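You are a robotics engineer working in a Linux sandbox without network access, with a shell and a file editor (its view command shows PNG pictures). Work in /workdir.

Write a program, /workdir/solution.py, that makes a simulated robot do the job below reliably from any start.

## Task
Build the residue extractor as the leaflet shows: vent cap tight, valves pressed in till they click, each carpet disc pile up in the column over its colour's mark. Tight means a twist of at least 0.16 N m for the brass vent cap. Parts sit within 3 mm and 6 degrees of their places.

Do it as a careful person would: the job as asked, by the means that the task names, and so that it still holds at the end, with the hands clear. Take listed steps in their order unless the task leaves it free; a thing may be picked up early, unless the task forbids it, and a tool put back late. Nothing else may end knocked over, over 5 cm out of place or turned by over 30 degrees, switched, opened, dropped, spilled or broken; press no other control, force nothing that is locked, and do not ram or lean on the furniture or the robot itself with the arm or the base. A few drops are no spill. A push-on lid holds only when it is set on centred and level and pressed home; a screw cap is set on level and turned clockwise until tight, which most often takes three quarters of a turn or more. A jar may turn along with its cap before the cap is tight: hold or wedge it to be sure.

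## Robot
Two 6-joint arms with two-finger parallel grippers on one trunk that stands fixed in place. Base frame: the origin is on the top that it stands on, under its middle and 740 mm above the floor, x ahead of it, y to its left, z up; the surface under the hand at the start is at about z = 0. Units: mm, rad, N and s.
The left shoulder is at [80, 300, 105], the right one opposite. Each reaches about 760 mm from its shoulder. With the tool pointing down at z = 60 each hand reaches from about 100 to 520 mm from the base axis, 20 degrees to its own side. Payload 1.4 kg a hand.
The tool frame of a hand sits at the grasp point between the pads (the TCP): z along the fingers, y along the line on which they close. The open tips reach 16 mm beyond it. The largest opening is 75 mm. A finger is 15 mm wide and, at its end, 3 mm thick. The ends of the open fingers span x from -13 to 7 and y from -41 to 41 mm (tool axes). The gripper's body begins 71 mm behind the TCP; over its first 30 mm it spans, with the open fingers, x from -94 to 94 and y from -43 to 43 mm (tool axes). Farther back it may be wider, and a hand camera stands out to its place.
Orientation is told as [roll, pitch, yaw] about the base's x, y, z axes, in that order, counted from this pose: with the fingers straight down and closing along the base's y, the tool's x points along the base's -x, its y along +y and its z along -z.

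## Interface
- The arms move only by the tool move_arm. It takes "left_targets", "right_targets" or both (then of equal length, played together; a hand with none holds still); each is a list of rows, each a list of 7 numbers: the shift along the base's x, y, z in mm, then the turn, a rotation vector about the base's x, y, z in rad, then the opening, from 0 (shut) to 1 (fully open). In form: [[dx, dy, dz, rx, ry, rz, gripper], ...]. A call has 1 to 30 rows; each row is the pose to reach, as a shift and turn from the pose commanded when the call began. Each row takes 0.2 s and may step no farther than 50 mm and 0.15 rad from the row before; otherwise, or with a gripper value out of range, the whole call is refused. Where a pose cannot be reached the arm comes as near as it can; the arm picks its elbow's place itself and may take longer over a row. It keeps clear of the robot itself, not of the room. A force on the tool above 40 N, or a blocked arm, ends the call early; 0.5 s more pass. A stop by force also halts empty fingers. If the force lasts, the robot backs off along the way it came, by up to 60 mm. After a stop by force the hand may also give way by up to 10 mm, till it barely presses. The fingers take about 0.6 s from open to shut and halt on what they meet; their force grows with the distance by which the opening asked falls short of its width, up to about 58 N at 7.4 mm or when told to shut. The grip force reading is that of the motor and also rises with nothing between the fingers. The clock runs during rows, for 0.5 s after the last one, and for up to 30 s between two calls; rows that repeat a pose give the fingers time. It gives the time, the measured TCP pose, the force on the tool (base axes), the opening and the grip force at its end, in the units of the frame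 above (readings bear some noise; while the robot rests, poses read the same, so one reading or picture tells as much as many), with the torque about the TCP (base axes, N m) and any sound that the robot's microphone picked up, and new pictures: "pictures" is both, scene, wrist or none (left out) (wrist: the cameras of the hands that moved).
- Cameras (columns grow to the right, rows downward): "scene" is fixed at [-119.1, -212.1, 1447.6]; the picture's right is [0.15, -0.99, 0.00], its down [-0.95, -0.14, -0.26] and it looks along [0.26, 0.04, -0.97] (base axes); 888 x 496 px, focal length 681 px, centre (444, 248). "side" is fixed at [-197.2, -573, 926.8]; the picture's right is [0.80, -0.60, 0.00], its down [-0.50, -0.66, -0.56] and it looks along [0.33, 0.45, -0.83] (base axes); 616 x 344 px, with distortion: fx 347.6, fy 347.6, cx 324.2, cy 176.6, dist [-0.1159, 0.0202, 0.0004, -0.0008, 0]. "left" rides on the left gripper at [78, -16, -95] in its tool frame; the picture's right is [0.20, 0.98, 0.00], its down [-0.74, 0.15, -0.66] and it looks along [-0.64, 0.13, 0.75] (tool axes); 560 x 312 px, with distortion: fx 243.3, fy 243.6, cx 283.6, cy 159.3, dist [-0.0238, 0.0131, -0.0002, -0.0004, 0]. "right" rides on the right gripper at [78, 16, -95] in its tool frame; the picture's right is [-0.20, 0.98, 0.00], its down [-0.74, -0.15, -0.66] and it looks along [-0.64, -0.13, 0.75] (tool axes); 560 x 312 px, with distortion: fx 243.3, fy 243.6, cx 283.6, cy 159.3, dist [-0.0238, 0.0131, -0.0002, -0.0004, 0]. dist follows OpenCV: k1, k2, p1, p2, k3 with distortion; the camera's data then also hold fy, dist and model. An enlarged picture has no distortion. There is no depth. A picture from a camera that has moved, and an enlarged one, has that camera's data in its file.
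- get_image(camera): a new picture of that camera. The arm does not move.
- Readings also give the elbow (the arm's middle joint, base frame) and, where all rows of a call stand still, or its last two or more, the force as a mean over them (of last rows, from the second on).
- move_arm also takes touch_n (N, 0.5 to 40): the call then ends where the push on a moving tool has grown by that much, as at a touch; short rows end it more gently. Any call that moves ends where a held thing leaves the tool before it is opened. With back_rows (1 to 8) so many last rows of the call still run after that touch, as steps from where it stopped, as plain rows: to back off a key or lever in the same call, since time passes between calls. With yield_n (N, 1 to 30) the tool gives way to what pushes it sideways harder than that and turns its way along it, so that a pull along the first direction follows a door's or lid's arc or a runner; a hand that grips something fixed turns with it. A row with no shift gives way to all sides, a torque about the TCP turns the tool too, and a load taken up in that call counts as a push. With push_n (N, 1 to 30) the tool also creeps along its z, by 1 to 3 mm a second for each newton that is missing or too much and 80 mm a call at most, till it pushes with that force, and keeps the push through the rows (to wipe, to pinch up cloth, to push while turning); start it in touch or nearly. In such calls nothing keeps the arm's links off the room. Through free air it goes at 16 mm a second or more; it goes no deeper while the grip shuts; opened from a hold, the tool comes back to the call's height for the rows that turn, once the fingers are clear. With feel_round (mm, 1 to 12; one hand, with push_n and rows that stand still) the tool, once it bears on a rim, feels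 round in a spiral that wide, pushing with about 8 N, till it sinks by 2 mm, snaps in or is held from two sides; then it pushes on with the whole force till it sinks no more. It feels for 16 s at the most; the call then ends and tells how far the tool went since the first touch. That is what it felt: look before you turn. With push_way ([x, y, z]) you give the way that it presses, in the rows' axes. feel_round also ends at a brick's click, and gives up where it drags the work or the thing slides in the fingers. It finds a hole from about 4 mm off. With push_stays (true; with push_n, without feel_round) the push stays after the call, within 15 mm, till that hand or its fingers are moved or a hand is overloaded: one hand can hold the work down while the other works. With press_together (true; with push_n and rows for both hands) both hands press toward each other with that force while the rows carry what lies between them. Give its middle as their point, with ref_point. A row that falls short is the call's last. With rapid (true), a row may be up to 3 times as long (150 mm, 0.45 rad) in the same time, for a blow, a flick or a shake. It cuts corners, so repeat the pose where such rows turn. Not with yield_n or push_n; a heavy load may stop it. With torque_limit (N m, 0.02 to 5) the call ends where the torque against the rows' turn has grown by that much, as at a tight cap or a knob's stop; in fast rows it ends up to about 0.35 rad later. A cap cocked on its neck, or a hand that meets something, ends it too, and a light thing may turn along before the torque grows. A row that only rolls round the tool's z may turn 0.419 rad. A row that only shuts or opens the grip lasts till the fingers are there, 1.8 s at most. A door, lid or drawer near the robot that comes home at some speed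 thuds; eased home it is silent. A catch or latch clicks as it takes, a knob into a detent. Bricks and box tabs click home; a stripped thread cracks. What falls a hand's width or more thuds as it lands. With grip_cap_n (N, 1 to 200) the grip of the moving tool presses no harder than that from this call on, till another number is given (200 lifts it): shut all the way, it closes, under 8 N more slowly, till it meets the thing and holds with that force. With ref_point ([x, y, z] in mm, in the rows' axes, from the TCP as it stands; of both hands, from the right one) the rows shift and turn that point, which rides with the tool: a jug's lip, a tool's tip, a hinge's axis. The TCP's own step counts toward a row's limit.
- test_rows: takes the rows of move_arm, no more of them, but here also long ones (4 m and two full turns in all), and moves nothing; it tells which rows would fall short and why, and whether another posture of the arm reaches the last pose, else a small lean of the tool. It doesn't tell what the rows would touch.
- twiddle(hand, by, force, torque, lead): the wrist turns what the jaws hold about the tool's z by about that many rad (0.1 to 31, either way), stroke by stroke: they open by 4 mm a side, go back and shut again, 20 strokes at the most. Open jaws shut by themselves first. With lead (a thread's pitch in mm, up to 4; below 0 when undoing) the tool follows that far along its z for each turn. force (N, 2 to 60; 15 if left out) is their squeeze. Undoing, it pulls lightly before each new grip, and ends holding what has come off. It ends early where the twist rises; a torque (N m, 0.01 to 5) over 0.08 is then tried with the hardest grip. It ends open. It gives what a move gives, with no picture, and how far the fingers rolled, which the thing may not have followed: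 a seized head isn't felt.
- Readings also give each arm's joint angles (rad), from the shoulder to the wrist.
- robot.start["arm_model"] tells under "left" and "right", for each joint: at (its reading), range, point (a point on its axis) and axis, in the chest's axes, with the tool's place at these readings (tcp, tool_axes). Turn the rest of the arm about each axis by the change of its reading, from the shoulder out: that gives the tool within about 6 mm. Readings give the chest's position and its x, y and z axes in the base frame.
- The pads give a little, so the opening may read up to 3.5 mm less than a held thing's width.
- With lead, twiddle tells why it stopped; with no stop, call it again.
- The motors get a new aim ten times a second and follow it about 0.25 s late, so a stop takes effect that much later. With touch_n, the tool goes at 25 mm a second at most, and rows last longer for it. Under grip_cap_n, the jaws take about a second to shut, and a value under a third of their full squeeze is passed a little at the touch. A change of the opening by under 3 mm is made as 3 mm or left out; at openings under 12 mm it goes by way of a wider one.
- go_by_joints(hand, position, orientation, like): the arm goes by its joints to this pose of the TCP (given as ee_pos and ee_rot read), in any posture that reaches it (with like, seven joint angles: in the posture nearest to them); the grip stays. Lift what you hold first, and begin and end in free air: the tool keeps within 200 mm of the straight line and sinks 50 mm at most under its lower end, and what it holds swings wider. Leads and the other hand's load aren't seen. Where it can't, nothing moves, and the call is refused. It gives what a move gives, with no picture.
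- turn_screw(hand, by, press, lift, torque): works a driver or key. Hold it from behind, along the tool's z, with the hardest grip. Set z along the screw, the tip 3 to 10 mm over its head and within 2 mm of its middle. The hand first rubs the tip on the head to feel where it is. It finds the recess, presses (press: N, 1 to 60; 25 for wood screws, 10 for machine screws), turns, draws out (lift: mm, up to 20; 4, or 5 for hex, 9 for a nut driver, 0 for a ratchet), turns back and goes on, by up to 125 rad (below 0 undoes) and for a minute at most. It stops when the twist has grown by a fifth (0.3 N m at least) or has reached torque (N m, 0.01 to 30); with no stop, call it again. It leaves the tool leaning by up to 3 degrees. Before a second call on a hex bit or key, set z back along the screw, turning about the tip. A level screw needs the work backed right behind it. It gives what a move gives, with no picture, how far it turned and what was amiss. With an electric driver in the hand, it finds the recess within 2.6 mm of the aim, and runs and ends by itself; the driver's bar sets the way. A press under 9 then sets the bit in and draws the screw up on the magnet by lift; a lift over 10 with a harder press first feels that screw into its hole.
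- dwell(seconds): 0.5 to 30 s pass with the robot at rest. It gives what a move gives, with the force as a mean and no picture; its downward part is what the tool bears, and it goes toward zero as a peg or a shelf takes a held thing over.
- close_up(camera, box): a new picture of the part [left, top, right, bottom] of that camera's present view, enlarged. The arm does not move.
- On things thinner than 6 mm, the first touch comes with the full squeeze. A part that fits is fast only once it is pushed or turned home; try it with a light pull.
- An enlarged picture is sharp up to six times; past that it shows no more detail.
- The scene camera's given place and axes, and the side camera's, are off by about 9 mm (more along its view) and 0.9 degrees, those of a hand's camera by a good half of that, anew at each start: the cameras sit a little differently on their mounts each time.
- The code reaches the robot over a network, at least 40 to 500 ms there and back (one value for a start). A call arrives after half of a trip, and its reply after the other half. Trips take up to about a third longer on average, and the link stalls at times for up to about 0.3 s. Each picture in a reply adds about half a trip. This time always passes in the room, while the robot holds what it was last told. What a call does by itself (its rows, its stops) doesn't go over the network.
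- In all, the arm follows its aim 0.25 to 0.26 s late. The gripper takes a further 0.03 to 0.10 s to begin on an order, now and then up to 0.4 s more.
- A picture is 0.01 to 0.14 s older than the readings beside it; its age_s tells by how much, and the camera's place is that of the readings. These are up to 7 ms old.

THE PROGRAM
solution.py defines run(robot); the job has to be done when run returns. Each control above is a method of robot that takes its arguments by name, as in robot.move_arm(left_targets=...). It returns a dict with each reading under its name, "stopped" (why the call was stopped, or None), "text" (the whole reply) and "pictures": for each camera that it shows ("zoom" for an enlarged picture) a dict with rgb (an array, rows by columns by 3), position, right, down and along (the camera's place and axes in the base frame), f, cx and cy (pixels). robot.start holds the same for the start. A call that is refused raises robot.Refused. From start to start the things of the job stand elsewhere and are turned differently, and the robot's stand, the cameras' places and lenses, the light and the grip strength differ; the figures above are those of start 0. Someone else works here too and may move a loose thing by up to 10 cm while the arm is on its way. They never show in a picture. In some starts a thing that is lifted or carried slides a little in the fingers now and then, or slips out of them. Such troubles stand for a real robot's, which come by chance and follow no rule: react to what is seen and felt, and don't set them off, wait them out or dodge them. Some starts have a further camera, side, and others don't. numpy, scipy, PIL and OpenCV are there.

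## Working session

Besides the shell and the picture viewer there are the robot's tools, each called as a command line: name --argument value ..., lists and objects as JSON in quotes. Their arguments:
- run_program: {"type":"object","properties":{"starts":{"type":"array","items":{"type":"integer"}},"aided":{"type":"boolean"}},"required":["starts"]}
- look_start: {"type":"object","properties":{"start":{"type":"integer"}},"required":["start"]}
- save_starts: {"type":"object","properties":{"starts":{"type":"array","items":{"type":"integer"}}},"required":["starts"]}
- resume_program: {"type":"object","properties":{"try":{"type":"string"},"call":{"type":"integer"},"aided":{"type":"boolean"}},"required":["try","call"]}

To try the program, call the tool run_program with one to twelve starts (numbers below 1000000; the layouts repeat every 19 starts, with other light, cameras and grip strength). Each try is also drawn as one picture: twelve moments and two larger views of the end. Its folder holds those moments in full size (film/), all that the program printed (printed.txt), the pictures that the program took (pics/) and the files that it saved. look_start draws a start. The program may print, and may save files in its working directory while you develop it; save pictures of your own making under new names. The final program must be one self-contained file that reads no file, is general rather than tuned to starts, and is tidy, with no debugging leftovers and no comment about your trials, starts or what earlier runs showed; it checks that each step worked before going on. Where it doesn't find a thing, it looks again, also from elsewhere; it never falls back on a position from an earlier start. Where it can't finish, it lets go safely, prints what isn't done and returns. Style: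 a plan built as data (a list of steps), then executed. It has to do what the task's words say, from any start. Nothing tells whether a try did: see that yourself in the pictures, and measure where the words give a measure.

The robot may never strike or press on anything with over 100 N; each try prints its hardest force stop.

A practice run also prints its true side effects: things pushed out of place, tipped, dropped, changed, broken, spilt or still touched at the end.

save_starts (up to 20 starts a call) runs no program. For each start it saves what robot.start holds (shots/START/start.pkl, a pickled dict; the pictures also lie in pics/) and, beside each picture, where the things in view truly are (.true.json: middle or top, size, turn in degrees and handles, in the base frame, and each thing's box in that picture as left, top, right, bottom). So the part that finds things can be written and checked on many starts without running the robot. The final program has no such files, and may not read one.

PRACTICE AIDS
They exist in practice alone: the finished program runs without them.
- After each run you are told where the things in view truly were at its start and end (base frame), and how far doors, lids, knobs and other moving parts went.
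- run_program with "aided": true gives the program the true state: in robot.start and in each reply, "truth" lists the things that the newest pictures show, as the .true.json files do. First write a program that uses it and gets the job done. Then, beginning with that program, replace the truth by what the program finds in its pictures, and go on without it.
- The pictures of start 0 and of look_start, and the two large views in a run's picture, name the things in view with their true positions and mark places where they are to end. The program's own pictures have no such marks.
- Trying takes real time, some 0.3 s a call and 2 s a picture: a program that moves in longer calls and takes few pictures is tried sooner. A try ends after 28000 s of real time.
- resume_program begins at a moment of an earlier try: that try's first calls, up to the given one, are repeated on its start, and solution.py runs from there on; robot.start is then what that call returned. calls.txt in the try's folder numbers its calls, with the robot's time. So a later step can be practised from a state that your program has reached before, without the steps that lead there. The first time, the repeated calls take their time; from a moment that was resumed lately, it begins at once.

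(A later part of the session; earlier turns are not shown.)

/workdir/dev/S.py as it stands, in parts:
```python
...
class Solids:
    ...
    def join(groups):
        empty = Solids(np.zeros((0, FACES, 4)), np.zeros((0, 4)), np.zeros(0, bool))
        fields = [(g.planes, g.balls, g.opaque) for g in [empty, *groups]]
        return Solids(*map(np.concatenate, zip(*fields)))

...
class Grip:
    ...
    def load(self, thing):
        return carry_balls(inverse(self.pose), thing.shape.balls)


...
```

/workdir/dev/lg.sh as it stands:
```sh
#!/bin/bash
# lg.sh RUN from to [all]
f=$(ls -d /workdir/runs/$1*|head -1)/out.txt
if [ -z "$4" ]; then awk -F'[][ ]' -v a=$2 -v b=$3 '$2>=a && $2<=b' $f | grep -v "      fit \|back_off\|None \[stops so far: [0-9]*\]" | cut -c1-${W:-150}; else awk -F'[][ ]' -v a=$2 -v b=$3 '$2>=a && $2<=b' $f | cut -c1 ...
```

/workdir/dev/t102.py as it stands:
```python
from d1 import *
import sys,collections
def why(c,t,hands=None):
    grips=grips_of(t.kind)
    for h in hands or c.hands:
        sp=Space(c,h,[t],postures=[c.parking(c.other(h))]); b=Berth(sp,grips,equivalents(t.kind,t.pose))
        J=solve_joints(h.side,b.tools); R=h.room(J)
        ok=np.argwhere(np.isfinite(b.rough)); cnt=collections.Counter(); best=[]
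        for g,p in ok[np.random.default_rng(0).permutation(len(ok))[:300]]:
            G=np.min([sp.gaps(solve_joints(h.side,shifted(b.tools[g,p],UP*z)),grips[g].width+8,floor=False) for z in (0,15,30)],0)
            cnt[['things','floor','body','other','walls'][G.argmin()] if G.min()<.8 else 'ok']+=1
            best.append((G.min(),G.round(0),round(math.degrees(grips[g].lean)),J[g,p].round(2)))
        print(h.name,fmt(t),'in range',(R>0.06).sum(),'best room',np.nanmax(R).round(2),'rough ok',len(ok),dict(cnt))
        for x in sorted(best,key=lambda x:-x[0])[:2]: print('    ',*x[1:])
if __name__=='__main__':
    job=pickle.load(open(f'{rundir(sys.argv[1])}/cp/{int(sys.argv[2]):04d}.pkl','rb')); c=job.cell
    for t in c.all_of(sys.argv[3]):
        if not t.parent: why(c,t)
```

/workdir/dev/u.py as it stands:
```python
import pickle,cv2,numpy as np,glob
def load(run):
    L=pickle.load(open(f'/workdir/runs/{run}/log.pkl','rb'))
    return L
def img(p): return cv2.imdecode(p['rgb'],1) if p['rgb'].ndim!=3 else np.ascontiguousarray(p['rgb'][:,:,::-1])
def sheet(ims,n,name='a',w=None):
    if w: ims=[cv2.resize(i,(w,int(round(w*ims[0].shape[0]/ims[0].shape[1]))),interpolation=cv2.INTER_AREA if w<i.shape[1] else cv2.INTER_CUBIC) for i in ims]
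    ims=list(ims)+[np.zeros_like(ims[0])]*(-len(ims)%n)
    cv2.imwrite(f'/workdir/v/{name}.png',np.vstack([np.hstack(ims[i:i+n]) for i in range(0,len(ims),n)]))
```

```bash
cd /workdir/src; cat p7_hand.py p9_cell.py
```

```text
# ------------------------------------------------------------ driving an arm

WEIGHTS = {"rack": 0.8, "lid": 1.6, "cap": 0.4}


class Trouble(Exception):
    """A step that did not go as it should."""


class Hand:
    """One arm with its gripper and camera.

    The joints stick and trail their aim. So the aim leads each joint by its
    friction band while it moves, and returns to the band's middle at rest.
    """

    BAND = np.array([0.01, 0.018, 0.02, 0.023, 0.02, 0.016])
    RESPONSE = np.array([0.38, 0.55, 0.55, 0.33, 0.33, 0.38])
    STIFFNESS = np.array([80.0, 80.0, 80.0, 10.0, 10.0, 10.0]) * 1000

    def __init__(self, cell, name):
        self.cell, self.name, self.side = cell, name, SIDES[name]
        start = cell.robot.start
        self.wrist = Wrist(cell.filter, self.side, self.read_joints(start))
        self.camera = Node(cell.filter, camera_pose(start["pictures"][name]),
                           [4.5] * 3 + [0.005] * 3, self.wrist, (0, 0, 0))
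        self.lens = View(start["pictures"][name], self.camera)
        self.leads = np.array([-self.BAND, self.BAND])
        self.squeeze = None
        self.load, self.load_width, self.mishaps = None, 0.0, []
        self.read(start)
        self.aim, self.grip = self.wrist.joints, self.opening

    def read_joints(self, reply):
        """Joint angles, from their coarse readings sharpened by the tool's pose."""
        a, b, _, c, d, e, f = reply[self.name + "_joint angles"]
        joints = np.array([-self.side * a, b, c, d, -self.side * (e - np.pi / 2), -self.side * f])
        axes = Rotation.from_euler("xyz", reply[self.name + "_ee_rot"]).as_matrix() @ FINGERS_DOWN
        told, pose = frame(reply[self.name + "_ee_pos"], axes), tool_pose(self.side, joints)
        weights = np.repeat([0.006, 1.0], 3)
        slopes = joint_twists(self.side, joints, pose[:3, 3]) * weights[:, None]
        miss = twist_between(pose, told, pose[:3, 3]) * weights
        return joints + np.linalg.solve(slopes.T @ slopes + np.eye(6), slopes.T @ miss)

    def read(self, reply):
        self.wrist.read(self.read_joints(reply))
        self.opening = float(reply[self.name + "_opening"])

    @property
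    def pose(self):
        return self.wrist.pose

    @property
    def joints(self):
        return self.wrist.angles

    def fingers_at(self, pose):
        return finger_shape(round(max(self.opening, self.load_width), 1)).solids.moved(pose).grown(0.7)

    def solids_at(self, joints):
        frames = joint_frames(self.side, joints)
        balls = np.vstack([link_balls(frames), carry_balls(frames[-1], palm_balls(self.side))])
        return Solids.join([self.fingers_at(frames[-1]), ball_solids(balls)])

    @property
    def load_balls(self):
        return self.load and carry_balls(self.load.local, self.load.shape.balls)

    @property
    def sag(self):
        return self.sag_at(self.joints)

    def sag_at(self, joints):
        if not self.load:
            return np.zeros(6)
        return self.bias(joints, UP * WEIGHTS.get(self.load.kind, 0.1), carry(self.load.local, self.load.middle))

    @property
    def rest_aim(self):
        return self.wrist.joints + self.leads.mean(0) + self.sag

    def room(self, joints):
        """How far true joint angles, or their readings, are from the nearest stop."""
        return np.minimum(joint_room(joints), joint_room(self.wrist.reading_for(joints)))

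    def take_aim(self):
        """Tells the arm to stay where it is, after which its aim is known."""
        self.aim = a, b, c, d, e, f = within_stops(self.rest_aim)
        pose = tool_pose(self.side, self.aim)
        angles = Rotation.from_matrix(pose[:3, :3] @ FINGERS_DOWN).as_euler("xyz")
        posture = np.array([-self.side * a, b, 0, c, d, np.pi / 2 - self.side * e, -self.side * f])
        with suppress(Trouble):
            self.cell.call("go_by_joints", hand=self.name, position=pose[:3, 3].tolist(),
                           orientation=angles.tolist(), like=posture.tolist())

    def send(self, aims, **options):
        """Runs through the joint aims, a row each, split where a row is too long."""
        aims = within_stops(aims)
        stops, last = [], tool_pose(self.side, self.aim)
        for start, end in zip([self.aim, *aims], aims):
            for count in itertools.count(1):
                part = [start + (end - start) * (i + 1) / count for i in range(count)]
                poses = [tool_pose(self.side, aim) for aim in part]
                steps = np.array([twist_between(a, b, a[:3, 3]) for a, b in zip([last, *poses], poses)])
                if norm(steps[:, :3], axis=1).max() < 48 and norm(steps[:, 3:], axis=1).max() < 0.145:
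                    break
            stops, last = stops + list(zip(part, poses)), poses[-1]
        if self.squeeze:
            options["grip_cap_n"] = self.squeeze
        for first in range(0, len(stops), 30):
            batch, origin = stops[first:first + 30], tool_pose(self.side, self.aim)
            rows = [self.row(origin, pose, self.grip) for _, pose in batch]
            reply = self.cell.call("move_arm", **{self.name + "_targets": rows}, **options)
            self.aim = batch[-1][0]
            if reply["stopped"]:
                self.aim = self.wrist.joints
                raise Trouble(f"the {self.name} arm was stopped: {reply['stopped']}")

    def objection(self, path, opening):
        """How the robot, which keeps clear of itself, takes some joint angles:
        0 if they are free, 0.5 if they leave no play at their end, infinite if it won't follow them."""
        path = [self.wrist.reading_for(joints) for joints in path[-12:]]
        aloft = np.r_[path[0][0], 0.0, 1.3, 1.0, 0.0, path[0][5]]
        lead_in = [*np.linspace(self.aim, aloft, 7)[1:], *np.linspace(aloft, path[0], 7)[1:-1]]
        poses = [tool_pose(self.side, joints) for joints in lead_in + path]
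        play = [shifted(poses[-1], (x, y, -3)) for x, y in ((7, 0), (0, 7), (-7, 0), (0, -7))]
        rows = [self.row(tool_pose(self.side, self.aim), pose, opening) for pose in poses + play]
        short = re.search(r"fall short: row ([\d, ]+)", self.cell.call("test_rows", **{self.name + "_targets": rows})["text"])
        rows = [int(row) for row in re.findall(r"\d+", short[1])] if short else []
        return max([0.0] + [math.inf if row <= len(poses) else 0.5 for row in rows if row > len(lead_in)])

    @staticmethod
    def row(origin, pose, opening):
        return [*twist_between(origin, pose, origin[:3, 3]).tolist(), min(1.0, opening / FULL_OPENING)]

    def bias(self, joints, force, point=(0, 0, 0)):
        """The shift of the aim that makes a point in the tool frame push with a force."""
        place = carry(tool_pose(self.side, joints), point)
        return joint_twists(self.side, joints, place)[:3].T @ force / self.STIFFNESS

    def glide(self, path, hold=3, free=True, force=None, point=(0, 0, 0), relax=True, **options):
        """Follows true joint angles and comes to rest at the last of them."""
        path = [self.wrist.reading_for(joints) for joints in path]
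        aims, way, last = [], np.zeros(6), self.wrist.joints
        for joints in path:
            moving = np.abs(joints - last) > 0.0008
            way, last = np.where(moving, np.sign(joints - last), way), np.where(moving, joints, last)
            aims.append(joints + self.leads.mean(0) + way * (self.leads[1] - self.leads[0]) / 2)
        aims += [aims[-1]] * (hold - 1) + [path[-1] + self.leads.mean(0)] * relax
        if force is not None:
            aims = [aim + self.bias(aim, force, point) for aim in aims]
        aims = [aim + self.sag_at(aim) for aim in aims]
        self.send(aims, **options)
        miss = path[-1] - self.wrist.joints
        if free and np.abs(miss).max() > 0.04:
            self.take_aim()
            self.send([*spaced(self.aim, aims[-2], 0.05), aims[-2], aims[-1]])
            if np.abs(path[-1] - self.wrist.joints).max() > 0.05:
                self.take_aim()
                raise Trouble(f"the {self.name} arm did not get where it was sent")
        elif free and hold >= 3 and np.abs(miss).max() < 0.03:
            self.learn(way, 0.45 * np.clip(miss, -0.012, 0.012))

    def line(self, *targets, step=8.0):
        """Joint angles along straight lines through tool poses."""
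        poses = []
        for start, end in zip([self.pose, *targets], targets):
            twists = spaced(np.zeros(6), twist_between(start, end, start[:3, 3]), [step] * 3 + [step / 120] * 3)
            poses += [nudged(start, twist, start[:3, 3]) for twist in twists]
        path = solve_joints(self.side, np.array(poses))
        if joint_room(path).min() < -0.2:
            raise Trouble(f"the {self.name} arm cannot keep to a straight line")
        return [kept_within_stops(self.side, joints, pose) for joints, pose in zip(path, poses)]

    def dip(self, angle):
        """Turns the shoulder alone, and leads it farther as long as it has not come along."""
        start, shoulder = self.joints, np.eye(6)[1]
        for lead in (0, 0.006, 0.012, 0.018):
            self.glide(spaced(self.joints, start + shoulder * (angle + math.copysign(lead, angle)), 0.008), free=False)
            if (self.joints - start)[1] / angle > 0.7:
                break

    def pulse(self, change):
        """A brief tug that moves stuck joints by a small, bounded amount."""
        way, before = np.sign(change), self.wrist.joints
        tug = np.where(way > 0, self.leads[1], self.leads[0]) + way * 0.003 + change / self.RESPONSE
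        self.send([np.where(way != 0, before + self.sag + tug, self.rest_aim), self.rest_aim + change])
        short = (change - (self.wrist.joints - before)) / self.RESPONSE
        self.learn(way, 0.7 * np.clip(short, -0.016, 0.016))

    def learn(self, way, shift):
        """Shifts the edges of the friction bands that the joints just ran on."""
        self.leads += shift * np.array([way < 0, way > 0]) + 0.4 * shift * np.array([way > 0, way < 0])
        middle, half = self.leads.mean(0), (self.leads[1] - self.leads[0]) / 2
        half = np.clip(half, 0.6 * self.BAND, 1.7 * self.BAND)
        self.leads = np.clip(middle, -0.012, 0.012) + np.outer([-1, 1], half)

    def expect(self, joints):
        """Draws the friction bands toward their usual widths in a new posture."""
        band = self.BAND.copy()
        band[1] = 0.009 + norm((tool_pose(self.side, joints)[:3, 3] - arm_root(self.side))[:2]) / 35000
        self.leads += 0.4 * (np.array([-band, band]) - self.leads)

    def small_step(self, point, twist, scales):
        """The joint change for a small twist about a point. It moves as few joints as
        will put the tool's turn right, since each one that comes unstuck lands a little off."""
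        slopes = scales @ joint_twists(self.side, self.joints, point)
        wanted, best = scales @ twist, (math.inf, None)
        for used in map(np.array, itertools.product((0, 1), repeat=6)):
            part = slopes * used
            change = np.linalg.solve(part.T @ part + np.eye(6) * 100, part.T @ wanted)
            cost = np.sum((part @ change - wanted) ** 2) + np.sum((part * (0.0007 + 0.2 * np.abs(change))) ** 2)
            best = min(best, (cost + 100 * change @ change, change), key=lambda item: item[0])
        if np.abs(slopes @ best[1] - wanted)[3:].max() < 0.9:
            return best[1]
        change = np.linalg.solve(slopes.T @ slopes + np.eye(6) * 30, slopes.T @ wanted)
        return change / max(1.0, np.abs(change).max() / 0.15)

    def steer(self, miss, scales, tries=7):
        """Nudges the arm till the scaled twist that miss() gives is within one, and tells whether it
        came near that. If not, it may have met something, and what it felt is not learnt."""
        leads = self.leads.copy()
        for attempt in range(tries):
            point, twist = miss()
            if np.abs(scales @ twist).max() < 1:
                return True
            if attempt == 4 and np.abs(scales @ twist).max() > 4:
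                self.leads = leads.copy()
                self.take_aim()
            change = self.small_step(point, twist, scales)
            if np.abs(change).max() > 0.016:
                self.glide([self.joints + change])
            elif change.any():
                self.pulse(change)
        near = np.abs(scales @ miss()[1]).max() < 3
        self.leads = self.leads if near else leads
        return near

    @contextmanager
    def trying(self, tool):
        """Remembers the tool pose if there is trouble at it."""
        try:
            yield
        except Trouble:
            self.mishaps.append(tool)
            raise

    def wariness(self, tools):
        """What tool poses cost for being like those at which there was trouble."""
        cost = np.zeros(tools.shape[:-2])
        for mishap in self.mishaps:
            near = norm(tools[..., :3, 3] - mishap[:3, 3], axis=-1) < 25
            cost += near * (0.7 + 2 * np.exp(-(norm(tools[..., :3, :3] - mishap[:3, :3], axis=(-2, -1)) / 0.6) ** 2))
        return cost

    def set_fingers(self, opening, squeeze=None):
        self.grip, self.squeeze = opening, squeeze or self.squeeze
        self.send([self.aim] * 2)
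# -------------------------------------------------------------- the work cell

LEAST_MERIT = {"vial": 0.33, "base": 0.36, "plate": 0.36, "strip": 0.45, "lid": 0.35}
DOUBT = np.array([4.0, 4.0, 4.0, 0.04, 0.04, 0.04])
ON_TABLE = [3, 3, 0.25, 0.015, 0.015, 0.08]
IN_FINGERS = [1.2, 0.4, 1.2, 0.015, 0.05, 0.015]


class Thing(Node):
    """A part or a fixture on the table, and the directions from which it has been seen."""

    def __init__(self, estimator, kind, pose, sigmas):
        self.kind, self.sights, self.misses, self.visits, self.pile = kind, [], 0, 0, None
        super().__init__(estimator, pose, sigmas, None, self.shape.middle)

    @property
    def shape(self):
        return SHAPES[self.kind]

    @property
    def solids(self):
        return self.shape.solids.moved(self.pose)

    @property
    def points(self):
        return carry(self.pose, self.shape.balls[:, :3])

    @property
    def small(self):
        return self.kind in RESTING_TILTS

    @property
    def held(self):
        return isinstance(self.parent, Wrist)

    @property
    def confirmed(self):
        """Whether it was put where it is, or has been seen from two sides, once from near by."""
        return bool(self.parent) or any(angle_between(a, b) > 0.3 and min(norm(a), norm(b)) < 560
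                                        for a, b in itertools.combinations(self.sights, 2))

    @property
    def suspect(self):
        """Whether it may be an illusion, since two looks from near by have not borne it out."""
        return self.visits >= 2 and not self.confirmed


class Cell:
    """The robot, its cameras and what is known of the things around it."""

    def __init__(self, robot):
        self.robot, self.filter, self.room, self.sounds = robot, Filter(), Room(), ""
        self.things = [Thing(self.filter, "foot", frame(arm_root(side) * [1, 1, 0]), [0.6] * 3 + [0.003] * 3)
                       for side in SIDES.values()]
        self.hands = [Hand(self, name) for name in SIDES]
        self.lenses = {hand.name: hand.lens for hand in self.hands}
        self.fixed = [name for name in ("scene", "side") if name in robot.start["pictures"]]
        for name in self.fixed:
            picture = robot.start["pictures"][name]
            self.lenses[name] = View(picture, Node(self.filter, camera_pose(picture), [7, 7, 10] + [0.012] * 3))
        for lens in self.lenses.values():
            lens.camera.white = table_white(lens, self.blockers(lens))
        for hand in self.hands:
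            balls = np.vstack([arm_balls(hand.side, hand.joints, hand.opening), np.r_[arm_root(hand.side), 200]])
            self.room.widen(balls, balls[:, 3])
            hand.take_aim()

    def other(self, hand):
        return self.hands[1 - self.hands.index(hand)]

    def all_of(self, *kinds):
        return [thing for thing in self.things if thing.kind in kinds]

    def call(self, name, **arguments):
        try:
            reply = getattr(self.robot, name)(**arguments)
        except self.robot.Refused as refusal:
            raise Trouble(f"{name} was refused: {refusal}") from None
        self.sounds += "".join(line for line in reply["text"].splitlines() if line.startswith("heard"))
        for hand in self.hands:
            if hand.name + "_ee_pos" in reply:
                hand.read(reply)
        return reply

    def heard_click(self):
        return bool(re.search("snap|click", self.sounds))

    def picture(self, name, box=None):
        if box is None:
            return View(self.call("get_image", camera=name)["pictures"][name], self.lenses[name].camera)
        reply = self.call("close_up", camera=name, box=[float(edge) for edge in box])
        return View(reply["pictures"]["zoom"], self.lenses[name].camera)

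    def zoom(self, name, points, margin=0.0):
        """A picture enlarged to hold the points and a margin (mm) around them."""
        lens = self.lenses[name]
        pixels = np.clip(lens.project(points)[0], 0, lens.size)
        pad = margin * lens.scale(np.mean(points, 0))
        share = np.clip(((np.ptp(pixels, axis=0) + 2 * pad) / lens.size).max(), 0.18, 1)
        half = lens.size * share / 2
        middle = np.clip((pixels.min(0) + pixels.max(0)) / 2, half, lens.size - half)
        box = np.clip(np.r_[middle - half, middle + half], 0, np.tile(lens.size, 2))
        return self.picture(name, box if share < 0.85 else None)

    def blockers(self, view, but=(), slack=0.0):
        """The solids that may stand between a camera and some things."""
        groups = [STAND.pick(STAND.heights(view.eye[None]).max(0)[:, 0] > 100).grown(slack / 2)]
        groups += [thing.solids.grown(0.3) for thing in self.things if thing not in but]
        for hand in self.hands:
            if hand.camera is view.camera:
                groups += [hand.fingers_at(hand.pose), ball_solids(link_balls(joint_frames(hand.side, hand.joints))[:9])]
            else:
                groups.append(hand.solids_at(hand.joints).grown(slack))
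        return Solids.join(groups)

    def share_in_sight(self, view, thing):
        """How much of a thing's outline a view has in sight."""
        whole = Trace(view, thing.shape, thing.pose, NOTHING, 2.0, 100, cropped=False)
        seen = view.inside(whole.pixels) & ~self.blockers(view, [thing]).hide(whole.points, view.eye)
        return seen.sum() / max(len(whole), 20)

    def fit(self, view, thing, doubt=0.0, shift=0.0):
        prior = self.filter.relation(thing, view.camera, thing.centre)[1] + np.diag(np.square(doubt * DOUBT))
        return fit_shape(view, thing.shape, thing.pose @ frame((shift, 0, 0)), prior, self.blockers(view, [thing]))

    def miscounted(self, view, thing, merit):
        """Moves a loose lid or rack on by one of its like stations if it fits clearly better there."""
        if thing.kind not in ("lid", "rack") or isinstance(thing.parent, Thing) or merit > 0.62:
            return False
        best, shift = max((self.fit(view, thing, 1.0, shift).merit, shift) for shift in (-PITCH, PITCH))
        if best < max(merit + 0.1, 0.5):
            return False
        thing.put(thing.pose @ frame((shift, 0, 0)), IN_FINGERS if thing.held else ON_TABLE, thing.parent)
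        return True

    def convinces(self, view, thing, fit, least):
        if fit.merit < max(least, LEAST_MERIT.get(thing.kind, 0.4)) or fit.surprise > 45:
            return False
        if thing.kind == "disc":
            return fit.count >= 15 and all(colour_checks(view, thing.shape, fit.pose, self.blockers(view, [thing])))
        return fit.count >= 25

    def overrules(self, view, thing, wide, near):
        """Whether a wider search has found a thing clearly better, and elsewhere in the picture."""
        if wide.merit < max(near.merit + (0.15 if near.merit > 0.5 else 0.07), 0.44):
            return False
        blockers = self.blockers(view, [thing])
        if thing.kind in COLOURFUL and not all(colour_checks(view, thing.shape, wide.pose, blockers)):
            return False
        return ((thing.small or wide.weakest > 0.35 and wide.count >= 60)
                and Trace(view, thing.shape, wide.pose, blockers).offset(near.pose @ inverse(wide.pose)) > 0.7)

    def observe(self, view, thing, least=0.0):
        """Fits a thing in a view. A convincing fit goes into the filter, and its merit is returned.
        If a wider search overrules it, the filter was too sure of itself."""
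        near, wide = self.fit(view, thing), self.fit(view, thing, 1.0)
        if self.miscounted(view, thing, wide.merit):
            near = wide = self.fit(view, thing, 1.0)
        fit = wide if self.overrules(view, thing, wide, near) else near
        if not self.convinces(view, thing, fit, least if wide.merit < least else 0.0):
            return 0.0
        if fit is wide:
            self.filter.loosen(thing.slot, np.minimum(thing.sigmas, DOUBT))
            if view.camera.parent:
                view.camera.parent.loosen()
        self.filter.absorb(thing, view.camera, thing.shape, fit)
        thing.sights = thing.sights[-12:] + [view.eye - thing.centre]
        return fit.merit

    def take_bearings(self, view):
        """Corrects a camera by the large things in its view: all at once, then the clearest first."""
        shares = {thing: self.share_in_sight(view, thing) for thing in self.things
                  if not thing.small and not thing.held}
        order = sorted((thing for thing in shares if shares[thing] > 0.3),
                       key=lambda thing: (thing.kind in ("foot", "strip", "leaflet"), -shares[thing]))
        if len(order) > 1:
            group, anchor = Group(order), order[0]
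            prior = self.filter.relation(anchor, view.camera, carry(anchor.pose, group.middle))[1]
            if np.trace(prior[:3, :3]) > 16:
                fit = fit_shape(view, group, anchor.pose, 1.5 * prior, self.blockers(view, order), 5)
                if fit.merit > 0.25 and fit.count > 50:
                    self.filter.absorb(anchor, view.camera, group, fit, 3.0)
        return [thing for thing in order if self.observe(view, thing)]

    def find_fingers(self, hand, view):
        """Corrects the mount of a hand's camera by where it sees the fingers."""
        shape = finger_shape(round(hand.opening, 1))
        prior = self.filter.relation(hand.wrist, hand.camera, carry(hand.pose, shape.middle))[1]
        fit = fit_shape(view, shape, hand.pose, prior, NOTHING)
        if fit.support > 0.6:
            self.filter.absorb(hand.wrist, hand.camera, shape, fit)

    def travel(self, hand, goal, opening=None, ceiling=0.0):
        """Takes the arm through free air to the given joint angles."""
        width = hand.opening if hand.load else max(hand.opening, opening or 0)
        way = Space(self, hand, ceiling=ceiling).route(hand.joints, goal, width, hand.load_balls)
        if way is None:
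            raise Trouble(f"no free path for the {hand.name} arm")
        hand.expect(goal)
        hand.take_aim()
        if opening is not None:
            hand.grip = opening
        path = [hand.joints]
        for joints in way:
            path += list(spaced(path[-1], joints, 0.11))
            path.insert(-1, joints + 0.25 * (path[-2] - joints))
        hand.glide(path[1:] or [goal])

    def parking(self, hand, swivel=PARKED):
        """The folded posture that is turned outward as far as asked, or as the walls allow."""
        for angle in np.arange(swivel, -0.6, -0.1):
            joints = np.r_[hand.side * angle, FOLDED[1:]]
            if self.room.clearance(arm_balls(hand.side, joints, FULL_OPENING)) > 25:
                break
        return joints

    def park(self, hand, swivel=PARKED):
        """Folds an arm away; if it cannot be, the other one goes out of its way first."""
        goal, other = self.parking(hand, swivel), self.other(hand)
        if np.abs(hand.joints - goal).max() > 0.11:
            try:
                self.travel(hand, goal, ceiling=PARTS_HEIGHT)
            except Trouble:
                self.travel(other, self.parking(other), ceiling=PARTS_HEIGHT)
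                self.travel(hand, goal, ceiling=PARTS_HEIGHT)

    def face(self, hand, targets, preference=from_above, postures=()):
        """Takes a hand to where its camera sees most of some points, and tells whether it could."""
        space, point = Space(self, hand, ceiling=PARTS_HEIGHT, postures=postures), targets.mean(0)
        other = self.other(hand)
        screens = Solids.join([STAND, other.solids_at([*postures, other.joints][0])] + [
            thing.solids for thing in self.things if not thing.small or norm(thing.centre[:2] - point[:2]) > 25])
        joints, eyes, costs = vantages(hand, point)
        costs = costs + preference(joints, (eyes - point) / norm(eyes - point, axis=1, keepdims=True))
        found = []
        for index in np.argsort(costs)[:400]:
            if costs[index] == math.inf or len(found) > 2 and costs[index] > sorted(found)[2][0]:
                break
            hidden = screens.hide(targets + unit(eyes[index] - point) * 3, eyes[index]).mean()
            if hidden < 0.7 and space.clearance(joints[index], FULL_OPENING) > 20:
                found.append((costs[index] + 3 * hidden, index))
        for _, index in sorted(found)[:3]:
            if Space(self, hand, ceiling=PARTS_HEIGHT).route(hand.joints, joints[index], FULL_OPENING):
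                with hand.trying(tool_pose(hand.side, joints[index])):
                    self.travel(hand, joints[index], FULL_OPENING, PARTS_HEIGHT)
                return True
        return False
```

```bash
cd /workdir/dev; python t102.py 030_start270 639 vial; ./lg.sh 030_start270 617 680 | grep -v steer | cut -c1-170; python t102.py 030_start280 1161 valve;  python t102.py 030_start283 932 valve
```

```text
left vial@[132,-295,28] in range 338 best room 1.17 rough ok 101 {'other': 39, 'body': 21, 'things': 41}
     [-6.  5.  1. -0. 25.] 64 [-1.28  0.74  1.44  0.01  0.72  0.43]
     [-7. 25. -5. -6. 25.] 56 [-1.35  0.69  1.44  0.09  0.39  0.28]
right vial@[132,-295,28] in range 1432 best room 0.46 rough ok 555 {'things': 59, 'body': 233, 'walls': 8}
     [-2.  6. -3. 25. 25.] 40 [-0.89  0.12  2.54  1.14 -0.26  0.33]
     [-0. 25. -4. 25. 25.] 16 [-0.26 -0.32  2.45  1.28 -0.07  0.25]
[617 1024s] ===== put vial 4 into the rack cpu 195.49
[639 1024s]   clearing_trip [vial@[132,-295,28]]
[639 1024s]   doubt [ 132.   -295.13   28.2 ] 40
[639 1024s]   TROUBLE no way was found to bring a vial to its place
[639 1024s] ===== put vial 4 into the rack cpu 203.05
[639 1024s]   recover 0
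[641 1042s]   doubt [ 283.96 -159.79   43.38] 40
[643 1048s]   complete
[643 1048s]   visit [ 280.34 -159.6     6.  ] [[-31.68  17.24 160.73]]
[646 1057s]   face right <(5, 3)> <function> -> True
[646 1057s]   inspect right
[647 1057s]   confirm right disc@[280,-160,6]
[648 1057s]   visit [ 132.01 -295.12   28.2 ] [[-84.37 146.31 192.82]]
[648 1057s]   face right <(5, 3)> <function> -> False
[653 1076s]   face left <(5, 3)> <function> -> True
[653 1076s]   inspect left
[654 1076s]       group 4 m 0.45 n 236 sur 4 [-2.6 -0.9  4.2 -0.5  0.4 -0.2]
[654 1076s]       NOFIT left rack m 0.27/0.24 n 235 sur 1 0.9px [-1.2 -0.4 -0.5 -0.   0.1 -0.1]
[654 1076s]   confirm left vial@[132,-295,28]
[677 1076s]   clearing_trip [vial@[132,-295,28]]
[677 1076s]   doubt [ 132.03 -295.07   28.2 ] 40
[677 1076s]   TROUBLE no way was found to bring a vial to its place
[677 1076s] ===== put vial 4 into the rack cpu 211.41
[677 1076s]   recover 0
left valve@[133,-216,10] in range 151 best room 1.11 rough ok 18 {'body': 7, 'ok': 6, 'other': 5}
     [10. 25. 13. 19. 25.] 88 [-1.33  0.98  0.82  1.13  0.16 -0.8 ]
     [10. 25. 10. 20. 25.] 88 [-1.33  0.96  0.85  1.11  0.16 -0.81]
right valve@[133,-216,10] in range 382 best room 0.48 rough ok 134 {'ok': 30, 'things': 27, 'body': 77}
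     [10. 25. 13. 25. 25.] 96 [ 0.58 -0.2   2.49  1.14  0.02  1.14]
     [10. 25. 13. 25. 25.] 88 [ 0.72 -0.26  2.5   1.14  0.12  1.28]
left valve@[38,-127,10] in range 158 best room 1.05 rough ok 29 {'other': 10, 'things': 15, 'body': 4}
     [-2. 25.  7.  5. 25.] 88 [-1.51  0.72  1.27  1.07  0.25 -0.13]
     [-1. 25. -2.  2. 25.] 96 [-1.5   0.87  1.03  1.31  0.27 -0.09]
right valve@[38,-127,10] in range 180 best room 0.67 rough ok 64 {'body': 23, 'things': 40, 'ok': 1}
     [ 5. 25.  7. 25. 25.] 96 [ 1.48 -0.14  2.39  0.87 -0.28 -0.25]
     [ 1. 25.  8. 25. 25.] 96 [ 1.49 -0.12  2.37  0.86 -0.28 -0.25]
```

```bash
cd /workdir/dev; cat d1.py | head -120; sed -n 1,184p ../src/p1_geometry.py | sed -n 60,184p
```

```text
import pickle,cv2,numpy as np,glob,time,json,os,traceback,functools
import S
from S import *
from u import sheet
cv2.setNumThreads(1)
np.set_printoptions(suppress=True,linewidth=200,precision=2)
TAP=None
def fmt(x):
    if isinstance(x,(float,np.floating)): return f'{x:.2f}'
    if isinstance(x,S.Thing): return f'{x.kind}@{x.centre.round().astype(int).tolist()}'.replace(' ','')
    if isinstance(x,S.Hand): return x.name
    if isinstance(x,np.ndarray): return str(x.round(2)) if x.size<=7 else (f'T{x[:3,3].round(1)}z{x[:3,2].round(2)}' if x.shape==(4,4) else f'<{x.shape}>')
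    if isinstance(x,(list,tuple)): return '['+' '.join(map(fmt,x[:8]))+']'
    if isinstance(x,(str,int,bool,type(None),np.bool_,np.integer)): return str(x)
    return '<'+type(x).__name__+'>'
def say(*a):
    s=' '.join(map(fmt,a))
    if TAP: print(f'[{TAP.n} {TAP.t:.0f}s]',s,file=TAP.out)
    else: print(s)
S.say=say
def draw(v,items,scale=1,im=None):
    if im is None: im=cv2.resize(np.ascontiguousarray(v.image[:,:,::-1]),None,fx=scale,fy=scale,interpolation=cv2.INTER_CUBIC)
    for it in items:
        sh,T=it[:2]; col=it[2] if len(it)>2 else (0,0,255); bl=it[3] if len(it)>3 else NOTHING
        for p in Trace(v,sh,T,bl,4/scale**.5,2000).pixels: cv2.circle(im,tuple(np.round(((p+.5)*scale-.5)*16).astype(int)),7,col,-1,cv2.LINE_AA,4)
    return im
def label(im,s,y=16,col=(0,255,255)):
    cv2.putText(im,s,(4,y),0,.5,(0,0,0),3); cv2.putText(im,s,(4,y),0,.5,col,1); return im
def truthpose(t):
    n=t['name'].split()[-1]; c=np.array(t['centre']); R=turn(2,np.radians(t['yaw']))
    if n=='valve' or t['tilt']: R=R@turn(1,np.radians(t['tilt']))
    return n,frame(c)@R@frame([0,0,-t['size'][2]/2])
def truth_of(layout): return json.load(open(f'/workdir/shots/{layout%19}/pics/000_scene.true.json'))['things']
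class Tap:
    def __init__(s,robot):
        global TAP; TAP=s; s.r=robot; s.start=robot.start; s.Refused=robot.Refused; s.n=0; s.k=0; s.t=0; s.log=[]; s.truth=robot.start.get('truth')
        for d in ('dbg','snap'): os.makedirs(d,exist_ok=True)
        s.out=open('out.txt','w',buffering=1); s.t0=time.time()
    def __getattr__(s,m):
        def f(**k):
            r=getattr(s.r,m)(**k); s.n+=1; s.t=r.get('time_s',s.t); s.last=r; s.log.append((m,k,{a:b for a,b in r.items() if a!='pictures'}))
            if r.get('truth'): s.truth=r['truth']
            ex=[l for l in r['text'].split('\n') if not l.startswith(('left','right','time_s','chest','head pan','stops so far'))] if m not in('close_up','get_image','test_rows') else []
            if r['stopped'] or ex: say('  !',m,r['stopped'],ex)
            return r
        return f
    def dump(s): say('cpu',time.process_time(),'wall',time.time()-s.t0); pickle.dump(s.log,open('log.pkl','wb'))
S.View.__getstate__=lambda s:{k:v for k,v in s.__dict__.items() if k not in('image','smooth','levels','dbg','flattened')}
S.Cell.__getstate__=lambda s:{k:v for k,v in s.__dict__.items() if k!='robot'}
_pic=S.Cell.picture
def picture(self,name,box=None):
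    v=_pic(self,name,box)
    if TAP:
        if not hasattr(TAP,'keep'): cv2.imwrite(f'dbg/{TAP.n:04d}.jpg',v.image[:,:,::-1])
        TAP.k+=1; pickle.dump((self,name,TAP.k),open(f'snap/{TAP.n:04d}.pkl','wb')); v.n=TAP.n; v.name=name
    return v
S.Cell.picture=picture
def rundir(run): return glob.glob(f'/workdir/runs/{run}*')[0]
def snap(run,n):
    d=rundir(run); c,name,k=pickle.load(open(f'{d}/snap/{n:04d}.pkl','rb')); f=sorted((f for f in glob.glob(f'{d}/pics/*.png') if '/000_' not in f),key=lambda f:int(f.split('/')[-1].split('_')[0]))[k-1]
    p=json.load(open(f[:-3]+'json')); p['rgb']=cv2.imread(f)[:,:,::-1]; v=View(p,c.lenses[name].camera); v.name=name; return c,v
def overlay(view,shape,pose,blockers,text,good):
    if not TAP or not hasattr(view,'n'): return
    if not hasattr(view,'dbg'): view.dbg=None; view.lab=0
    view.dbg=draw(view,[(shape,pose,(0,0,255) if good else (255,0,0),blockers)],728/view.size[0],view.dbg); view.lab+=1
    label(view.dbg,f'{view.n} {text}',16*view.lab); cv2.imwrite(f'dbg/{view.n:04d}.jpg',view.dbg)
_fit=S.Cell.fit; _obs=S.Cell.observe; FITS=[]; STAT=[]
def fit(self,view,thing,*a,**k):
    f=_fit(self,view,thing,*a,**k); FITS.append(f); return f
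def observe(self,view,thing,*a,**k):
    FITS.clear(); bl=self.blockers(view,[thing]); cam=view.camera.pose; r=_obs(self,view,thing,*a,**k); n=FITS[0]; w=FITS[-1]; f=w if r and r==w.merit and r!=n.merit else n
    STAT.append((thing.kind,r,f is not n,n.surprise,view.focal,getattr(view,'name','')))
    if f.count:
        overlay(view,thing.shape,view.camera.pose@inverse(cam)@f.pose,bl,f'{thing.kind} {f.merit:.2f} s{f.surprise:.0f}',r>0)
        say('      fit' if r else '      NOFIT',getattr(view,'name',''),thing.kind,f'm {n.merit:.2f}/{w.merit:.2f}{" WIDE" if f is not n else ""} n {f.count} sur {f.surprise:.0f} {1/f.grain:.1f}px',(f.twist*[1,1,1,57.3,57.3,57.3]).round(1))
    return r
S.Cell.fit=fit; S.Cell.observe=observe
def traced(cls,*names,indent='  ',result=False):
    for name in names:
        def wrap(fn,name=name):
            @functools.wraps(fn)
            def g(self,*a,**k):
                if not result: say(indent+name,*a,*k.values())
                r=fn(self,*a,**k)
                if result: say(indent+name,*a,'->',r)
                return r
            return g
        setattr(cls,name,wrap(getattr(cls,name)))
_s=S.Scout.sightings
def sightings(self,view,kinds,spots):
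    f=_s(self,view,kinds,spots)
    for x in sorted(f,key=lambda x:-x.merit)[:8]: overlay(view,SHAPES[x.kind],x.pose,NOTHING,f'{x.kind}? {x.merit:.2f}',x.merit>.48)
    if f: say('    sightings',*[f'{x.kind}{x.merit:.2f}@{carry(x.pose,SHAPES[x.kind].middle)[:2].round().astype(int).tolist()}'.replace(' ','') for x in sorted(f,key=lambda x:-x.merit)[:6]])
    return f
S.Scout.sightings=sightings
traced(S.Scout,'sweep','confirm','examine','inspect','visit'); traced(S.Cell,'face',result=True)
def compare(c,layout):
    for tt in truth_of(layout):
        k,p=truthpose(tt); t=min(c.all_of(k),key=lambda t:norm(t.centre-tt['centre']),default=None)
        if t is None: say('  MISSING',tt['name'],tt['centre']); continue
        e=t.centre-tt['centre']; a=np.degrees(angle_between(t.pose[:3,2],p[:3,2]))
        say('  BAD' if norm(e)>6 or a>8 else '  ok ',tt['name'],tt['centre'],tt['tilt'],'err',e.round(1),a,'conf',t.confirmed,tint_of(t.pile) if t.pile is not None else '')
def start_number(): return int(os.getcwd().split('start')[-1].split('_')[0])

_ab=S.Filter.absorb
def absorb(self,node,camera,shape,fit,slack=1.):
    if slack>1: say('      group',len(shape.members),f'm {fit.merit:.2f} n {fit.count} sur {fit.surprise:.0f}',(fit.twist*[1,1,1,57.3,57.3,57.3]).round(1))
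    return _ab(self,node,camera,shape,fit,slack)
S.Filter.absorb=absorb
traced(S.Scout,'forget')
S.Thing.visits=0
def unit(vector):
    return np.asarray(vector, float) / (norm(vector) + 1e-12)


def rotation(vector):
    return cv2.Rodrigues(np.array(vector, float))[0]


def rotation_vector(axes):
    return Rotation.from_matrix(axes).as_rotvec()


def swing(start, end):
    """The smallest rotation that takes one direction to another."""
    axis = np.cross(start, end)
    angle = math.atan2(norm(axis), np.dot(start, end))
    if norm(axis) < 1e-9:
        axis = np.cross(start, [0.6, 0.8, 0.01])
    return rotation(unit(axis) * angle)


def angle_between(a, b):
    return math.atan2(norm(np.cross(a, b)), np.dot(a, b))


def nudged(pose, twist, pivot):
    """The pose turned by twist[3:] about the pivot and shifted by twist[:3]."""
    axes = rotation(twist[3:])
    return frame(pivot + twist[:3] - axes @ pivot, axes) @ pose


def twist_between(start, end, pivot):
    """The twist about the pivot that nudges one pose into the other."""
    move = end @ inverse(start)
    return np.r_[carry(move, pivot) - pivot, rotation_vector(move[:3, :3])]


def cross_matrix(v):
    return np.array([[0, -v[2], v[1]], [v[2], 0, -v[0]], [-v[1], v[0], 0]])


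def spaced(start, end, step):
    """Evenly spaced points after start, up to and including end."""
    start, end = np.asarray(start, float), np.asarray(end, float)
    count = max(1, math.ceil(np.max(np.abs(end - start) / step)))
    return start + (end - start) * np.arange(1, count + 1)[:, None] / count


# -------------------------------------------------------------- kinematics

SIDES = {"left": 1, "right": -1}
FINGERS_DOWN = np.diag([-1.0, 1.0, -1.0])
JOINT_AXES = (2, 1, 1, 1, 0, 2)
LINKS = ((20, 0, 0), (0, 0, 264), (-60, 0, 245), (0, 0, 74), (0, 0, 0), (44, 0, 166.3))
JOINT_LOW = np.array([-2.583, -1.535, 0.035, -1.535, -1.535, -2.059])
JOINT_HIGH = np.array([2.583, 2.059, 3.054, 1.535, 1.535, 2.059])


def arm_root(side):
    return np.array([60.0, 300.0 * side, 105.0])


def joint_frames(side, joints):
    """The frame after each of the six joints, then that of the tool."""
    pose, frames = frame(arm_root(side)), []
    for axis, angle, link in zip(JOINT_AXES, joints, LINKS):
        pose = pose @ turn(axis, angle)
        frames.append(pose)
        pose = pose @ frame(link)
    return frames + [pose]


def tool_pose(side, joints):
    return joint_frames(side, joints)[-1]


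def joint_twists(side, joints, point):
    """How a point on the tool shifts and turns with each joint (6 x 6)."""
    frames = np.array(joint_frames(side, joints)[:6])
    axes = frames[range(6), :3, JOINT_AXES]
    return np.c_[np.cross(axes, point - frames[:, :3, 3]), axes].T


def solve_joints(side, poses):
    """Joint angles for one tool pose or an array of them; NaN out of reach."""
    axes = poses[..., :3, :3]
    wrist = poses[..., :3, 3] - axes @ LINKS[5] - arm_root(side)
    swivel = np.arctan2(wrist[..., 1], wrist[..., 0])
    cos, sin = np.cos(swivel)[..., None], np.sin(swivel)[..., None]
    ahead = cos * axes[..., 0, :] + sin * axes[..., 1, :]
    across = cos * axes[..., 1, :] - sin * axes[..., 0, :]
    pitch = (np.arctan2(ahead[..., 2], axes[..., 2, 2]) + 0.5) % (2 * np.pi) - 0.5
    out = np.hypot(wrist[..., 0], wrist[..., 1]) - LINKS[0][0] - LINKS[3][2] * np.sin(pitch)
    high = wrist[..., 2] - LINKS[3][2] * np.cos(pitch)
    upper, fore = LINKS[1][2], norm(LINKS[2])
    with np.errstate(invalid="ignore"):
        bend = np.arccos((out ** 2 + high ** 2 - upper ** 2 - fore ** 2) / (2 * upper * fore))
    shoulder = np.arctan2(out, high) - np.arctan2(fore * np.sin(bend), upper + fore * np.cos(bend))
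    elbow = bend - math.atan2(LINKS[2][0], LINKS[2][2])
    return np.stack([swivel, shoulder, elbow, pitch - shoulder - elbow,
                     -np.arcsin(np.clip(across[..., 2], -1, 1)),
                     np.arctan2(across[..., 0], across[..., 1])], axis=-1)


def within_stops(joints):
    return np.clip(joints, JOINT_LOW + 0.004, JOINT_HIGH - 0.004)


def kept_within_stops(side, joints, pose):
    """The joint angles for a pose, brought within their stops at the cost of the tool's turn."""
    weights = np.repeat([1.0, 25.0], 3)
    for _ in range(4 if joint_room(joints) < 0.01 else 0):
        joints = within_stops(joints)
        free = np.minimum(joints - JOINT_LOW, JOINT_HIGH - joints) > 0.005
        now = tool_pose(side, joints)
        slopes = joint_twists(side, joints, now[:3, 3]) * weights[:, None] * free
        miss = twist_between(now, pose, now[:3, 3]) * weights
        joints = joints + np.linalg.solve(slopes.T @ slopes + np.eye(6) * 10, slopes.T @ miss)
    return within_stops(joints)


def joint_room(joints):
    """How far the joints are from their nearest stop; negative beyond it."""
    room = np.minimum(joints - JOINT_LOW, JOINT_HIGH - joints).min(axis=-1)
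    return np.nan_to_num(room, nan=-1.0)
```

```bash
cd /workdir/dev; python - <<'E'
import pickle,collections,re
L=pickle.load(open('../runs/030_start280/log.pkl','rb'))
c=collections.Counter()
for i in range(984,1161):
    m,k,r=L[i]
    if m=='test_rows':
        t=' '.join(l for l in r['text'].split('\n'))
        c[(list(k)[0],re.sub(r'[-\d.]+','#',t)[:60])]+=1
        if i%25==0: print(i,list(k),len(list(k.values())[0]),t[:600])
print(c)
E
./lg.sh 030_start282 1500 2382 | grep -vE "steer|NOFIT|group|placing|dip" | cut -c1-190 | sed -n 1,120p | grep -A200 "red disc" | head -110
```

```text
1000 ['right_targets'] 19 right hand would fall short: row 4, 5, 6, 7, 8, 9, 10, 11, 12, 13, 14, 15, 16, 17, 18, 19 (row 4: the arm would meet the other arm; short by 48.0 mm and 0.14 rad; no clear posture reaches the last pose from here)
1025 ['right_targets'] 19 right hand would fall short: row 3, 4, 5, 6, 7, 8, 9, 10, 11, 12, 13, 14, 15, 16, 17, 18, 19 (row 3: the arm would meet the other arm; short by 107.0 mm and 0.367 rad; another posture of the arm reaches the last pose)
1050 ['right_targets'] 19 right hand would fall short: row 5, 6, 7, 8, 9, 10, 11, 12, 13, 14, 15, 16, 17, 18, 19 (row 5: the arm would meet the other arm; short by 30.0 mm and 0.105 rad; no clear posture reaches the last pose from here)
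1075 ['right_targets'] 19 right hand would fall short: row 2, 3, 4, 5, 6, 7, 8, 9, 10, 11, 12, 13, 14, 15, 16, 17, 18, 19 (row 2: the arm would meet the other arm; short by 4.0 mm and 0.017 rad; another posture of the arm reaches the last pose)
1100 ['right_targets'] 19 right hand would fall short: row 5, 6, 7, 8, 9, 10, 11, 12, 13, 14, 15, 16, 17, 18, 19 (row 5: the arm would meet the other arm; short by 36.0 mm and 0.122 rad; no clear posture reaches the last pose from here)
1125 ['right_targets'] 19 right hand would fall short: row 5, 6, 7, 8, 9, 10, 11, 12, 13, 14, 15, 16, 17, 18, 19 (row 5: the arm would meet the other arm; short by 40.0 mm and 0.14 rad; no clear posture reaches the last pose from here)
1150 ['right_targets'] 19 right hand would fall short: row 3, 4, 5, 6, 7, 8, 9, 10, 11, 12, 13, 14, 15, 16, 17, 18, 19 (row 3: the arm would meet the other arm; short by 34.0 mm and 0.105 rad; another posture of the arm reaches the last pose)
Counter({('right_targets', 'right hand would fall short: row #, #, #, #, #, #, #, #, #, '): 145, ('right_targets', 'every row is in reach'): 16, ('left_targets', 'left hand would fall short: row #, #, #, #, #, #, #, # (row '): 12, ('left_targets', 'every row is in reach'): 4})
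[1658 1816s] ===== put the red disc into its column cpu 229.04
[1658 1816s]   recover 0
[1660 1817s]   doubt [ 129.21 -385.76   58.09] 40
[1662 1823s]   complete
[1662 1823s]   visit [ 122.91 -378.38    6.15] [[129.32 233.21 306.65]]
[1662 1823s]   face right <(5, 3)> <function> -> False
[1665 1832s]   face left <(5, 3)> <function> -> True
[1665 1832s]   inspect left
[1666 1832s]   visit [ 122.91 -378.37    6.15] [[129.32 233.21 306.65] [ 44.17 291.49 138.74]]
[1669 1841s]   face right <(5, 3)> <function> -> False
[1672 1852s]   face left <(5, 3)> <function> -> True
[1672 1852s]   inspect left
[1673 1852s]   sweep left <(3156,)>
[1675 1852s]   visit [   0. -360.   15.] []
[1678 1864s]   face right <(5, 3)> <function> -> False
[1680 1870s]   face left <(5, 3)> <function> -> True
[1680 1870s]   inspect left
[1681 1870s]   sweep left <(3156,)>
[1685 1870s]   visit [ 360. -480.   15.] []
[1689 1883s]   face right <(5, 3)> <function> -> True
[1689 1883s]   inspect right
[1690 1883s]   sweep right <(3156,)>
[1693 1883s]   visit [ 460. -140.   15.] []
[1695 1888s]   face right <(5, 3)> <function> -> True
[1695 1888s]   inspect right
[1696 1888s]   sweep right <(3156,)>
[1699 1888s]   visit [ 100. -280.   15.] []
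[1699 1888s]   face right <(5, 3)> <function> -> False
[1703 1901s]   face left <(5, 3)> <function> -> True
[1703 1901s]   inspect left
[1704 1901s]   sweep left <(3156,)>
[1713 1901s]   visit [  60. -480.   15.] []
[1717 1916s]   face right <(5, 3)> <function> -> True
[1717 1916s]   inspect right
[1718 1916s]   sweep right <(3156,)>
[1720 1916s]   visit [260.  40.  15.] []
[1724 1928s]   face left <(5, 3)> <function> -> True
[1724 1928s]   inspect left
[1725 1928s]   sweep left <(3156,)>
[1730 1928s]   visit [   0. -360.   15.] [[ 50.25 323.28 243.72]]
[1732 1934s]   face right <(5, 3)> <function> -> False
[1734 1941s]   face left <(5, 3)> <function> -> True
[1734 1941s]   inspect left
[1735 1941s]   sweep left <(3156,)>
[1739 1941s]   visit [ 480. -760.   15.] []
[1743 1954s]   face right <(5, 3)> <function> -> True
[1743 1954s]   inspect right
[1744 1954s]   sweep right <(3156,)>
[1746 1954s]   visit [ 100. -280.   15.] [[ 28.03 190.59 361.42]]
[1746 1954s]   face right <(5, 3)> <function> -> False
[1750 1967s]   face left <(5, 3)> <function> -> True
[1750 1967s]   inspect left
[1751 1967s]   sweep left <(3156,)>
[1754 1967s]   visit [ 620. -460.   15.] []
[1758 1980s]   face right <(5, 3)> <function> -> True
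[1758 1980s]   inspect right
[1759 1980s]   sweep right <(3156,)>
[1761 1980s]   visit [  40. -580.   15.] []
[1763 1986s]   face right <(5, 3)> <function> -> True
[1763 1986s]   inspect right
[1764 1986s]   sweep right <(3156,)>
[1767 1986s]   visit [ 700. -320.   15.] []
[1767 1986s]   face right <(5, 3)> <function> -> False
[1769 1994s]   face left <(5, 3)> <function> -> False
[1769 1994s]   visit [ 700. -140.   15.] []
[1769 1994s]   face right <(5, 3)> <function> -> False
[1769 1994s]   face left <(5, 3)> <function> -> False
[1769 1994s]   visit [ 100. -940.   15.] []
[1772 2003s]   face right <(5, 3)> <function> -> True
[1772 2003s]   inspect right
[1773 2003s]   sweep right <(3156,)>
[1775 2003s]   visit [340. 140.  15.] []
[1780 2016s]   face left <(5, 3)> <function> -> True
[1780 2016s]   inspect left
[1781 2016s]   sweep left <(3156,)>
[1785 2016s]   visit [ 100. -280.   15.] [[ 28.03 190.59 361.42] [-48.99 259.02 195.66]]
[1787 2021s]   face right <(5, 3)> <function> -> False
[1790 2033s]   face left <(5, 3)> <function> -> True
[1790 2033s]   inspect left
[1791 2033s]   sweep left <(3156,)>
[1793 2033s]   visit [ -20. -340.   15.] [[ 50.25 323.28 243.72] [ 50.12 325.23 244.43]]
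[1796 2045s]   face right <(5, 3)> <function> -> False
[1798 2050s]   face left <(5, 3)> <function> -> True
[1798 2050s]   inspect left
[1799 2050s]   sweep left <(3156,)>
[1804 2050s]   visit [ 260. -860.   15.] []
[1808 2064s]   face right <(5, 3)> <function> -> True
[1808 2064s]   inspect right
[1809 2064s]   sweep right <(3156,)>
[1932 2064s]   PICK right disc@[123,-378,6] final lean 40 h 10 cost 11.87 3.07
[1938 2093s]   TROUBLE the right arm did not get where it was sent
[1938 2093s] ===== put the red disc into its column cpu 258.19
[1938 2093s]   recover 0
[1940 2095s]   doubt [ 130.31 -383.6    56.59] 40
[1942 2101s]   complete
[1942 2101s]   visit [ 123.11 -378.42    6.15] [[129.32 233.21 306.65]]
[1942 2101s]   face right <(5, 3)> <function> -> False
[1945 2110s]   face left <(5, 3)> <function> -> True
[1945 2110s]   inspect left
[1946 2110s]   visit [ 123.11 -378.42    6.15] [[129.32 233.21 306.65] [ 44.77 288.29 142.85]]
[1948 2118s]   face right <(5, 3)> <function> -> False
[1951 2129s]   face left <(5, 3)> <function> -> True
[1951 2129s]   inspect left
[1952 2129s]   sweep left <(3156,)>
[1954 2129s]   visit [ 220. -640.   15.] []
[1959 2146s]   face right <(5, 3)> <function> -> True
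[1959 2146s]   inspect right
[1960 2146s]   sweep right <(3156,)>
[1962 2146s]   visit [160.  80.  15.] []
[1966 2157s]   face left <(5, 3)> <function> -> True
```

```bash
cd /workdir/dev; cat sh.py; python sh.py 2 030_start270 654 030_start283 940 030_start280 1165 2>&1 | tail -2; ls ../runs/030_start280/dbg | sed -n '/11[5-9]/p' | tr '\n' ' '; ls ../runs/030_start283/dbg | sed -n '/09[3-7]/p' | tr '\n' ' '
```

```text
import sys,glob,cv2,os
from u import sheet
ims=[]
for a in sys.argv[2:]:
    if 'start' in a: run=glob.glob('/workdir/runs/'+a+'*')[0]; continue
    n=int(a)
    while n>0 and not os.path.exists(f'{run}/dbg/{n:04d}.jpg'): n-=1
    im=cv2.resize(cv2.imread(f'{run}/dbg/{n:04d}.jpg'),(640,357)); cv2.putText(im,str(n),(590,350),0,.5,(0,0,255),1); ims.append(im)
sheet(ims,int(sys.argv[1]))
0118.jpg 0119.jpg 1171.jpg 1172.jpg 0096.jpg 0097.jpg 0942.jpg 0943.jpg 
```

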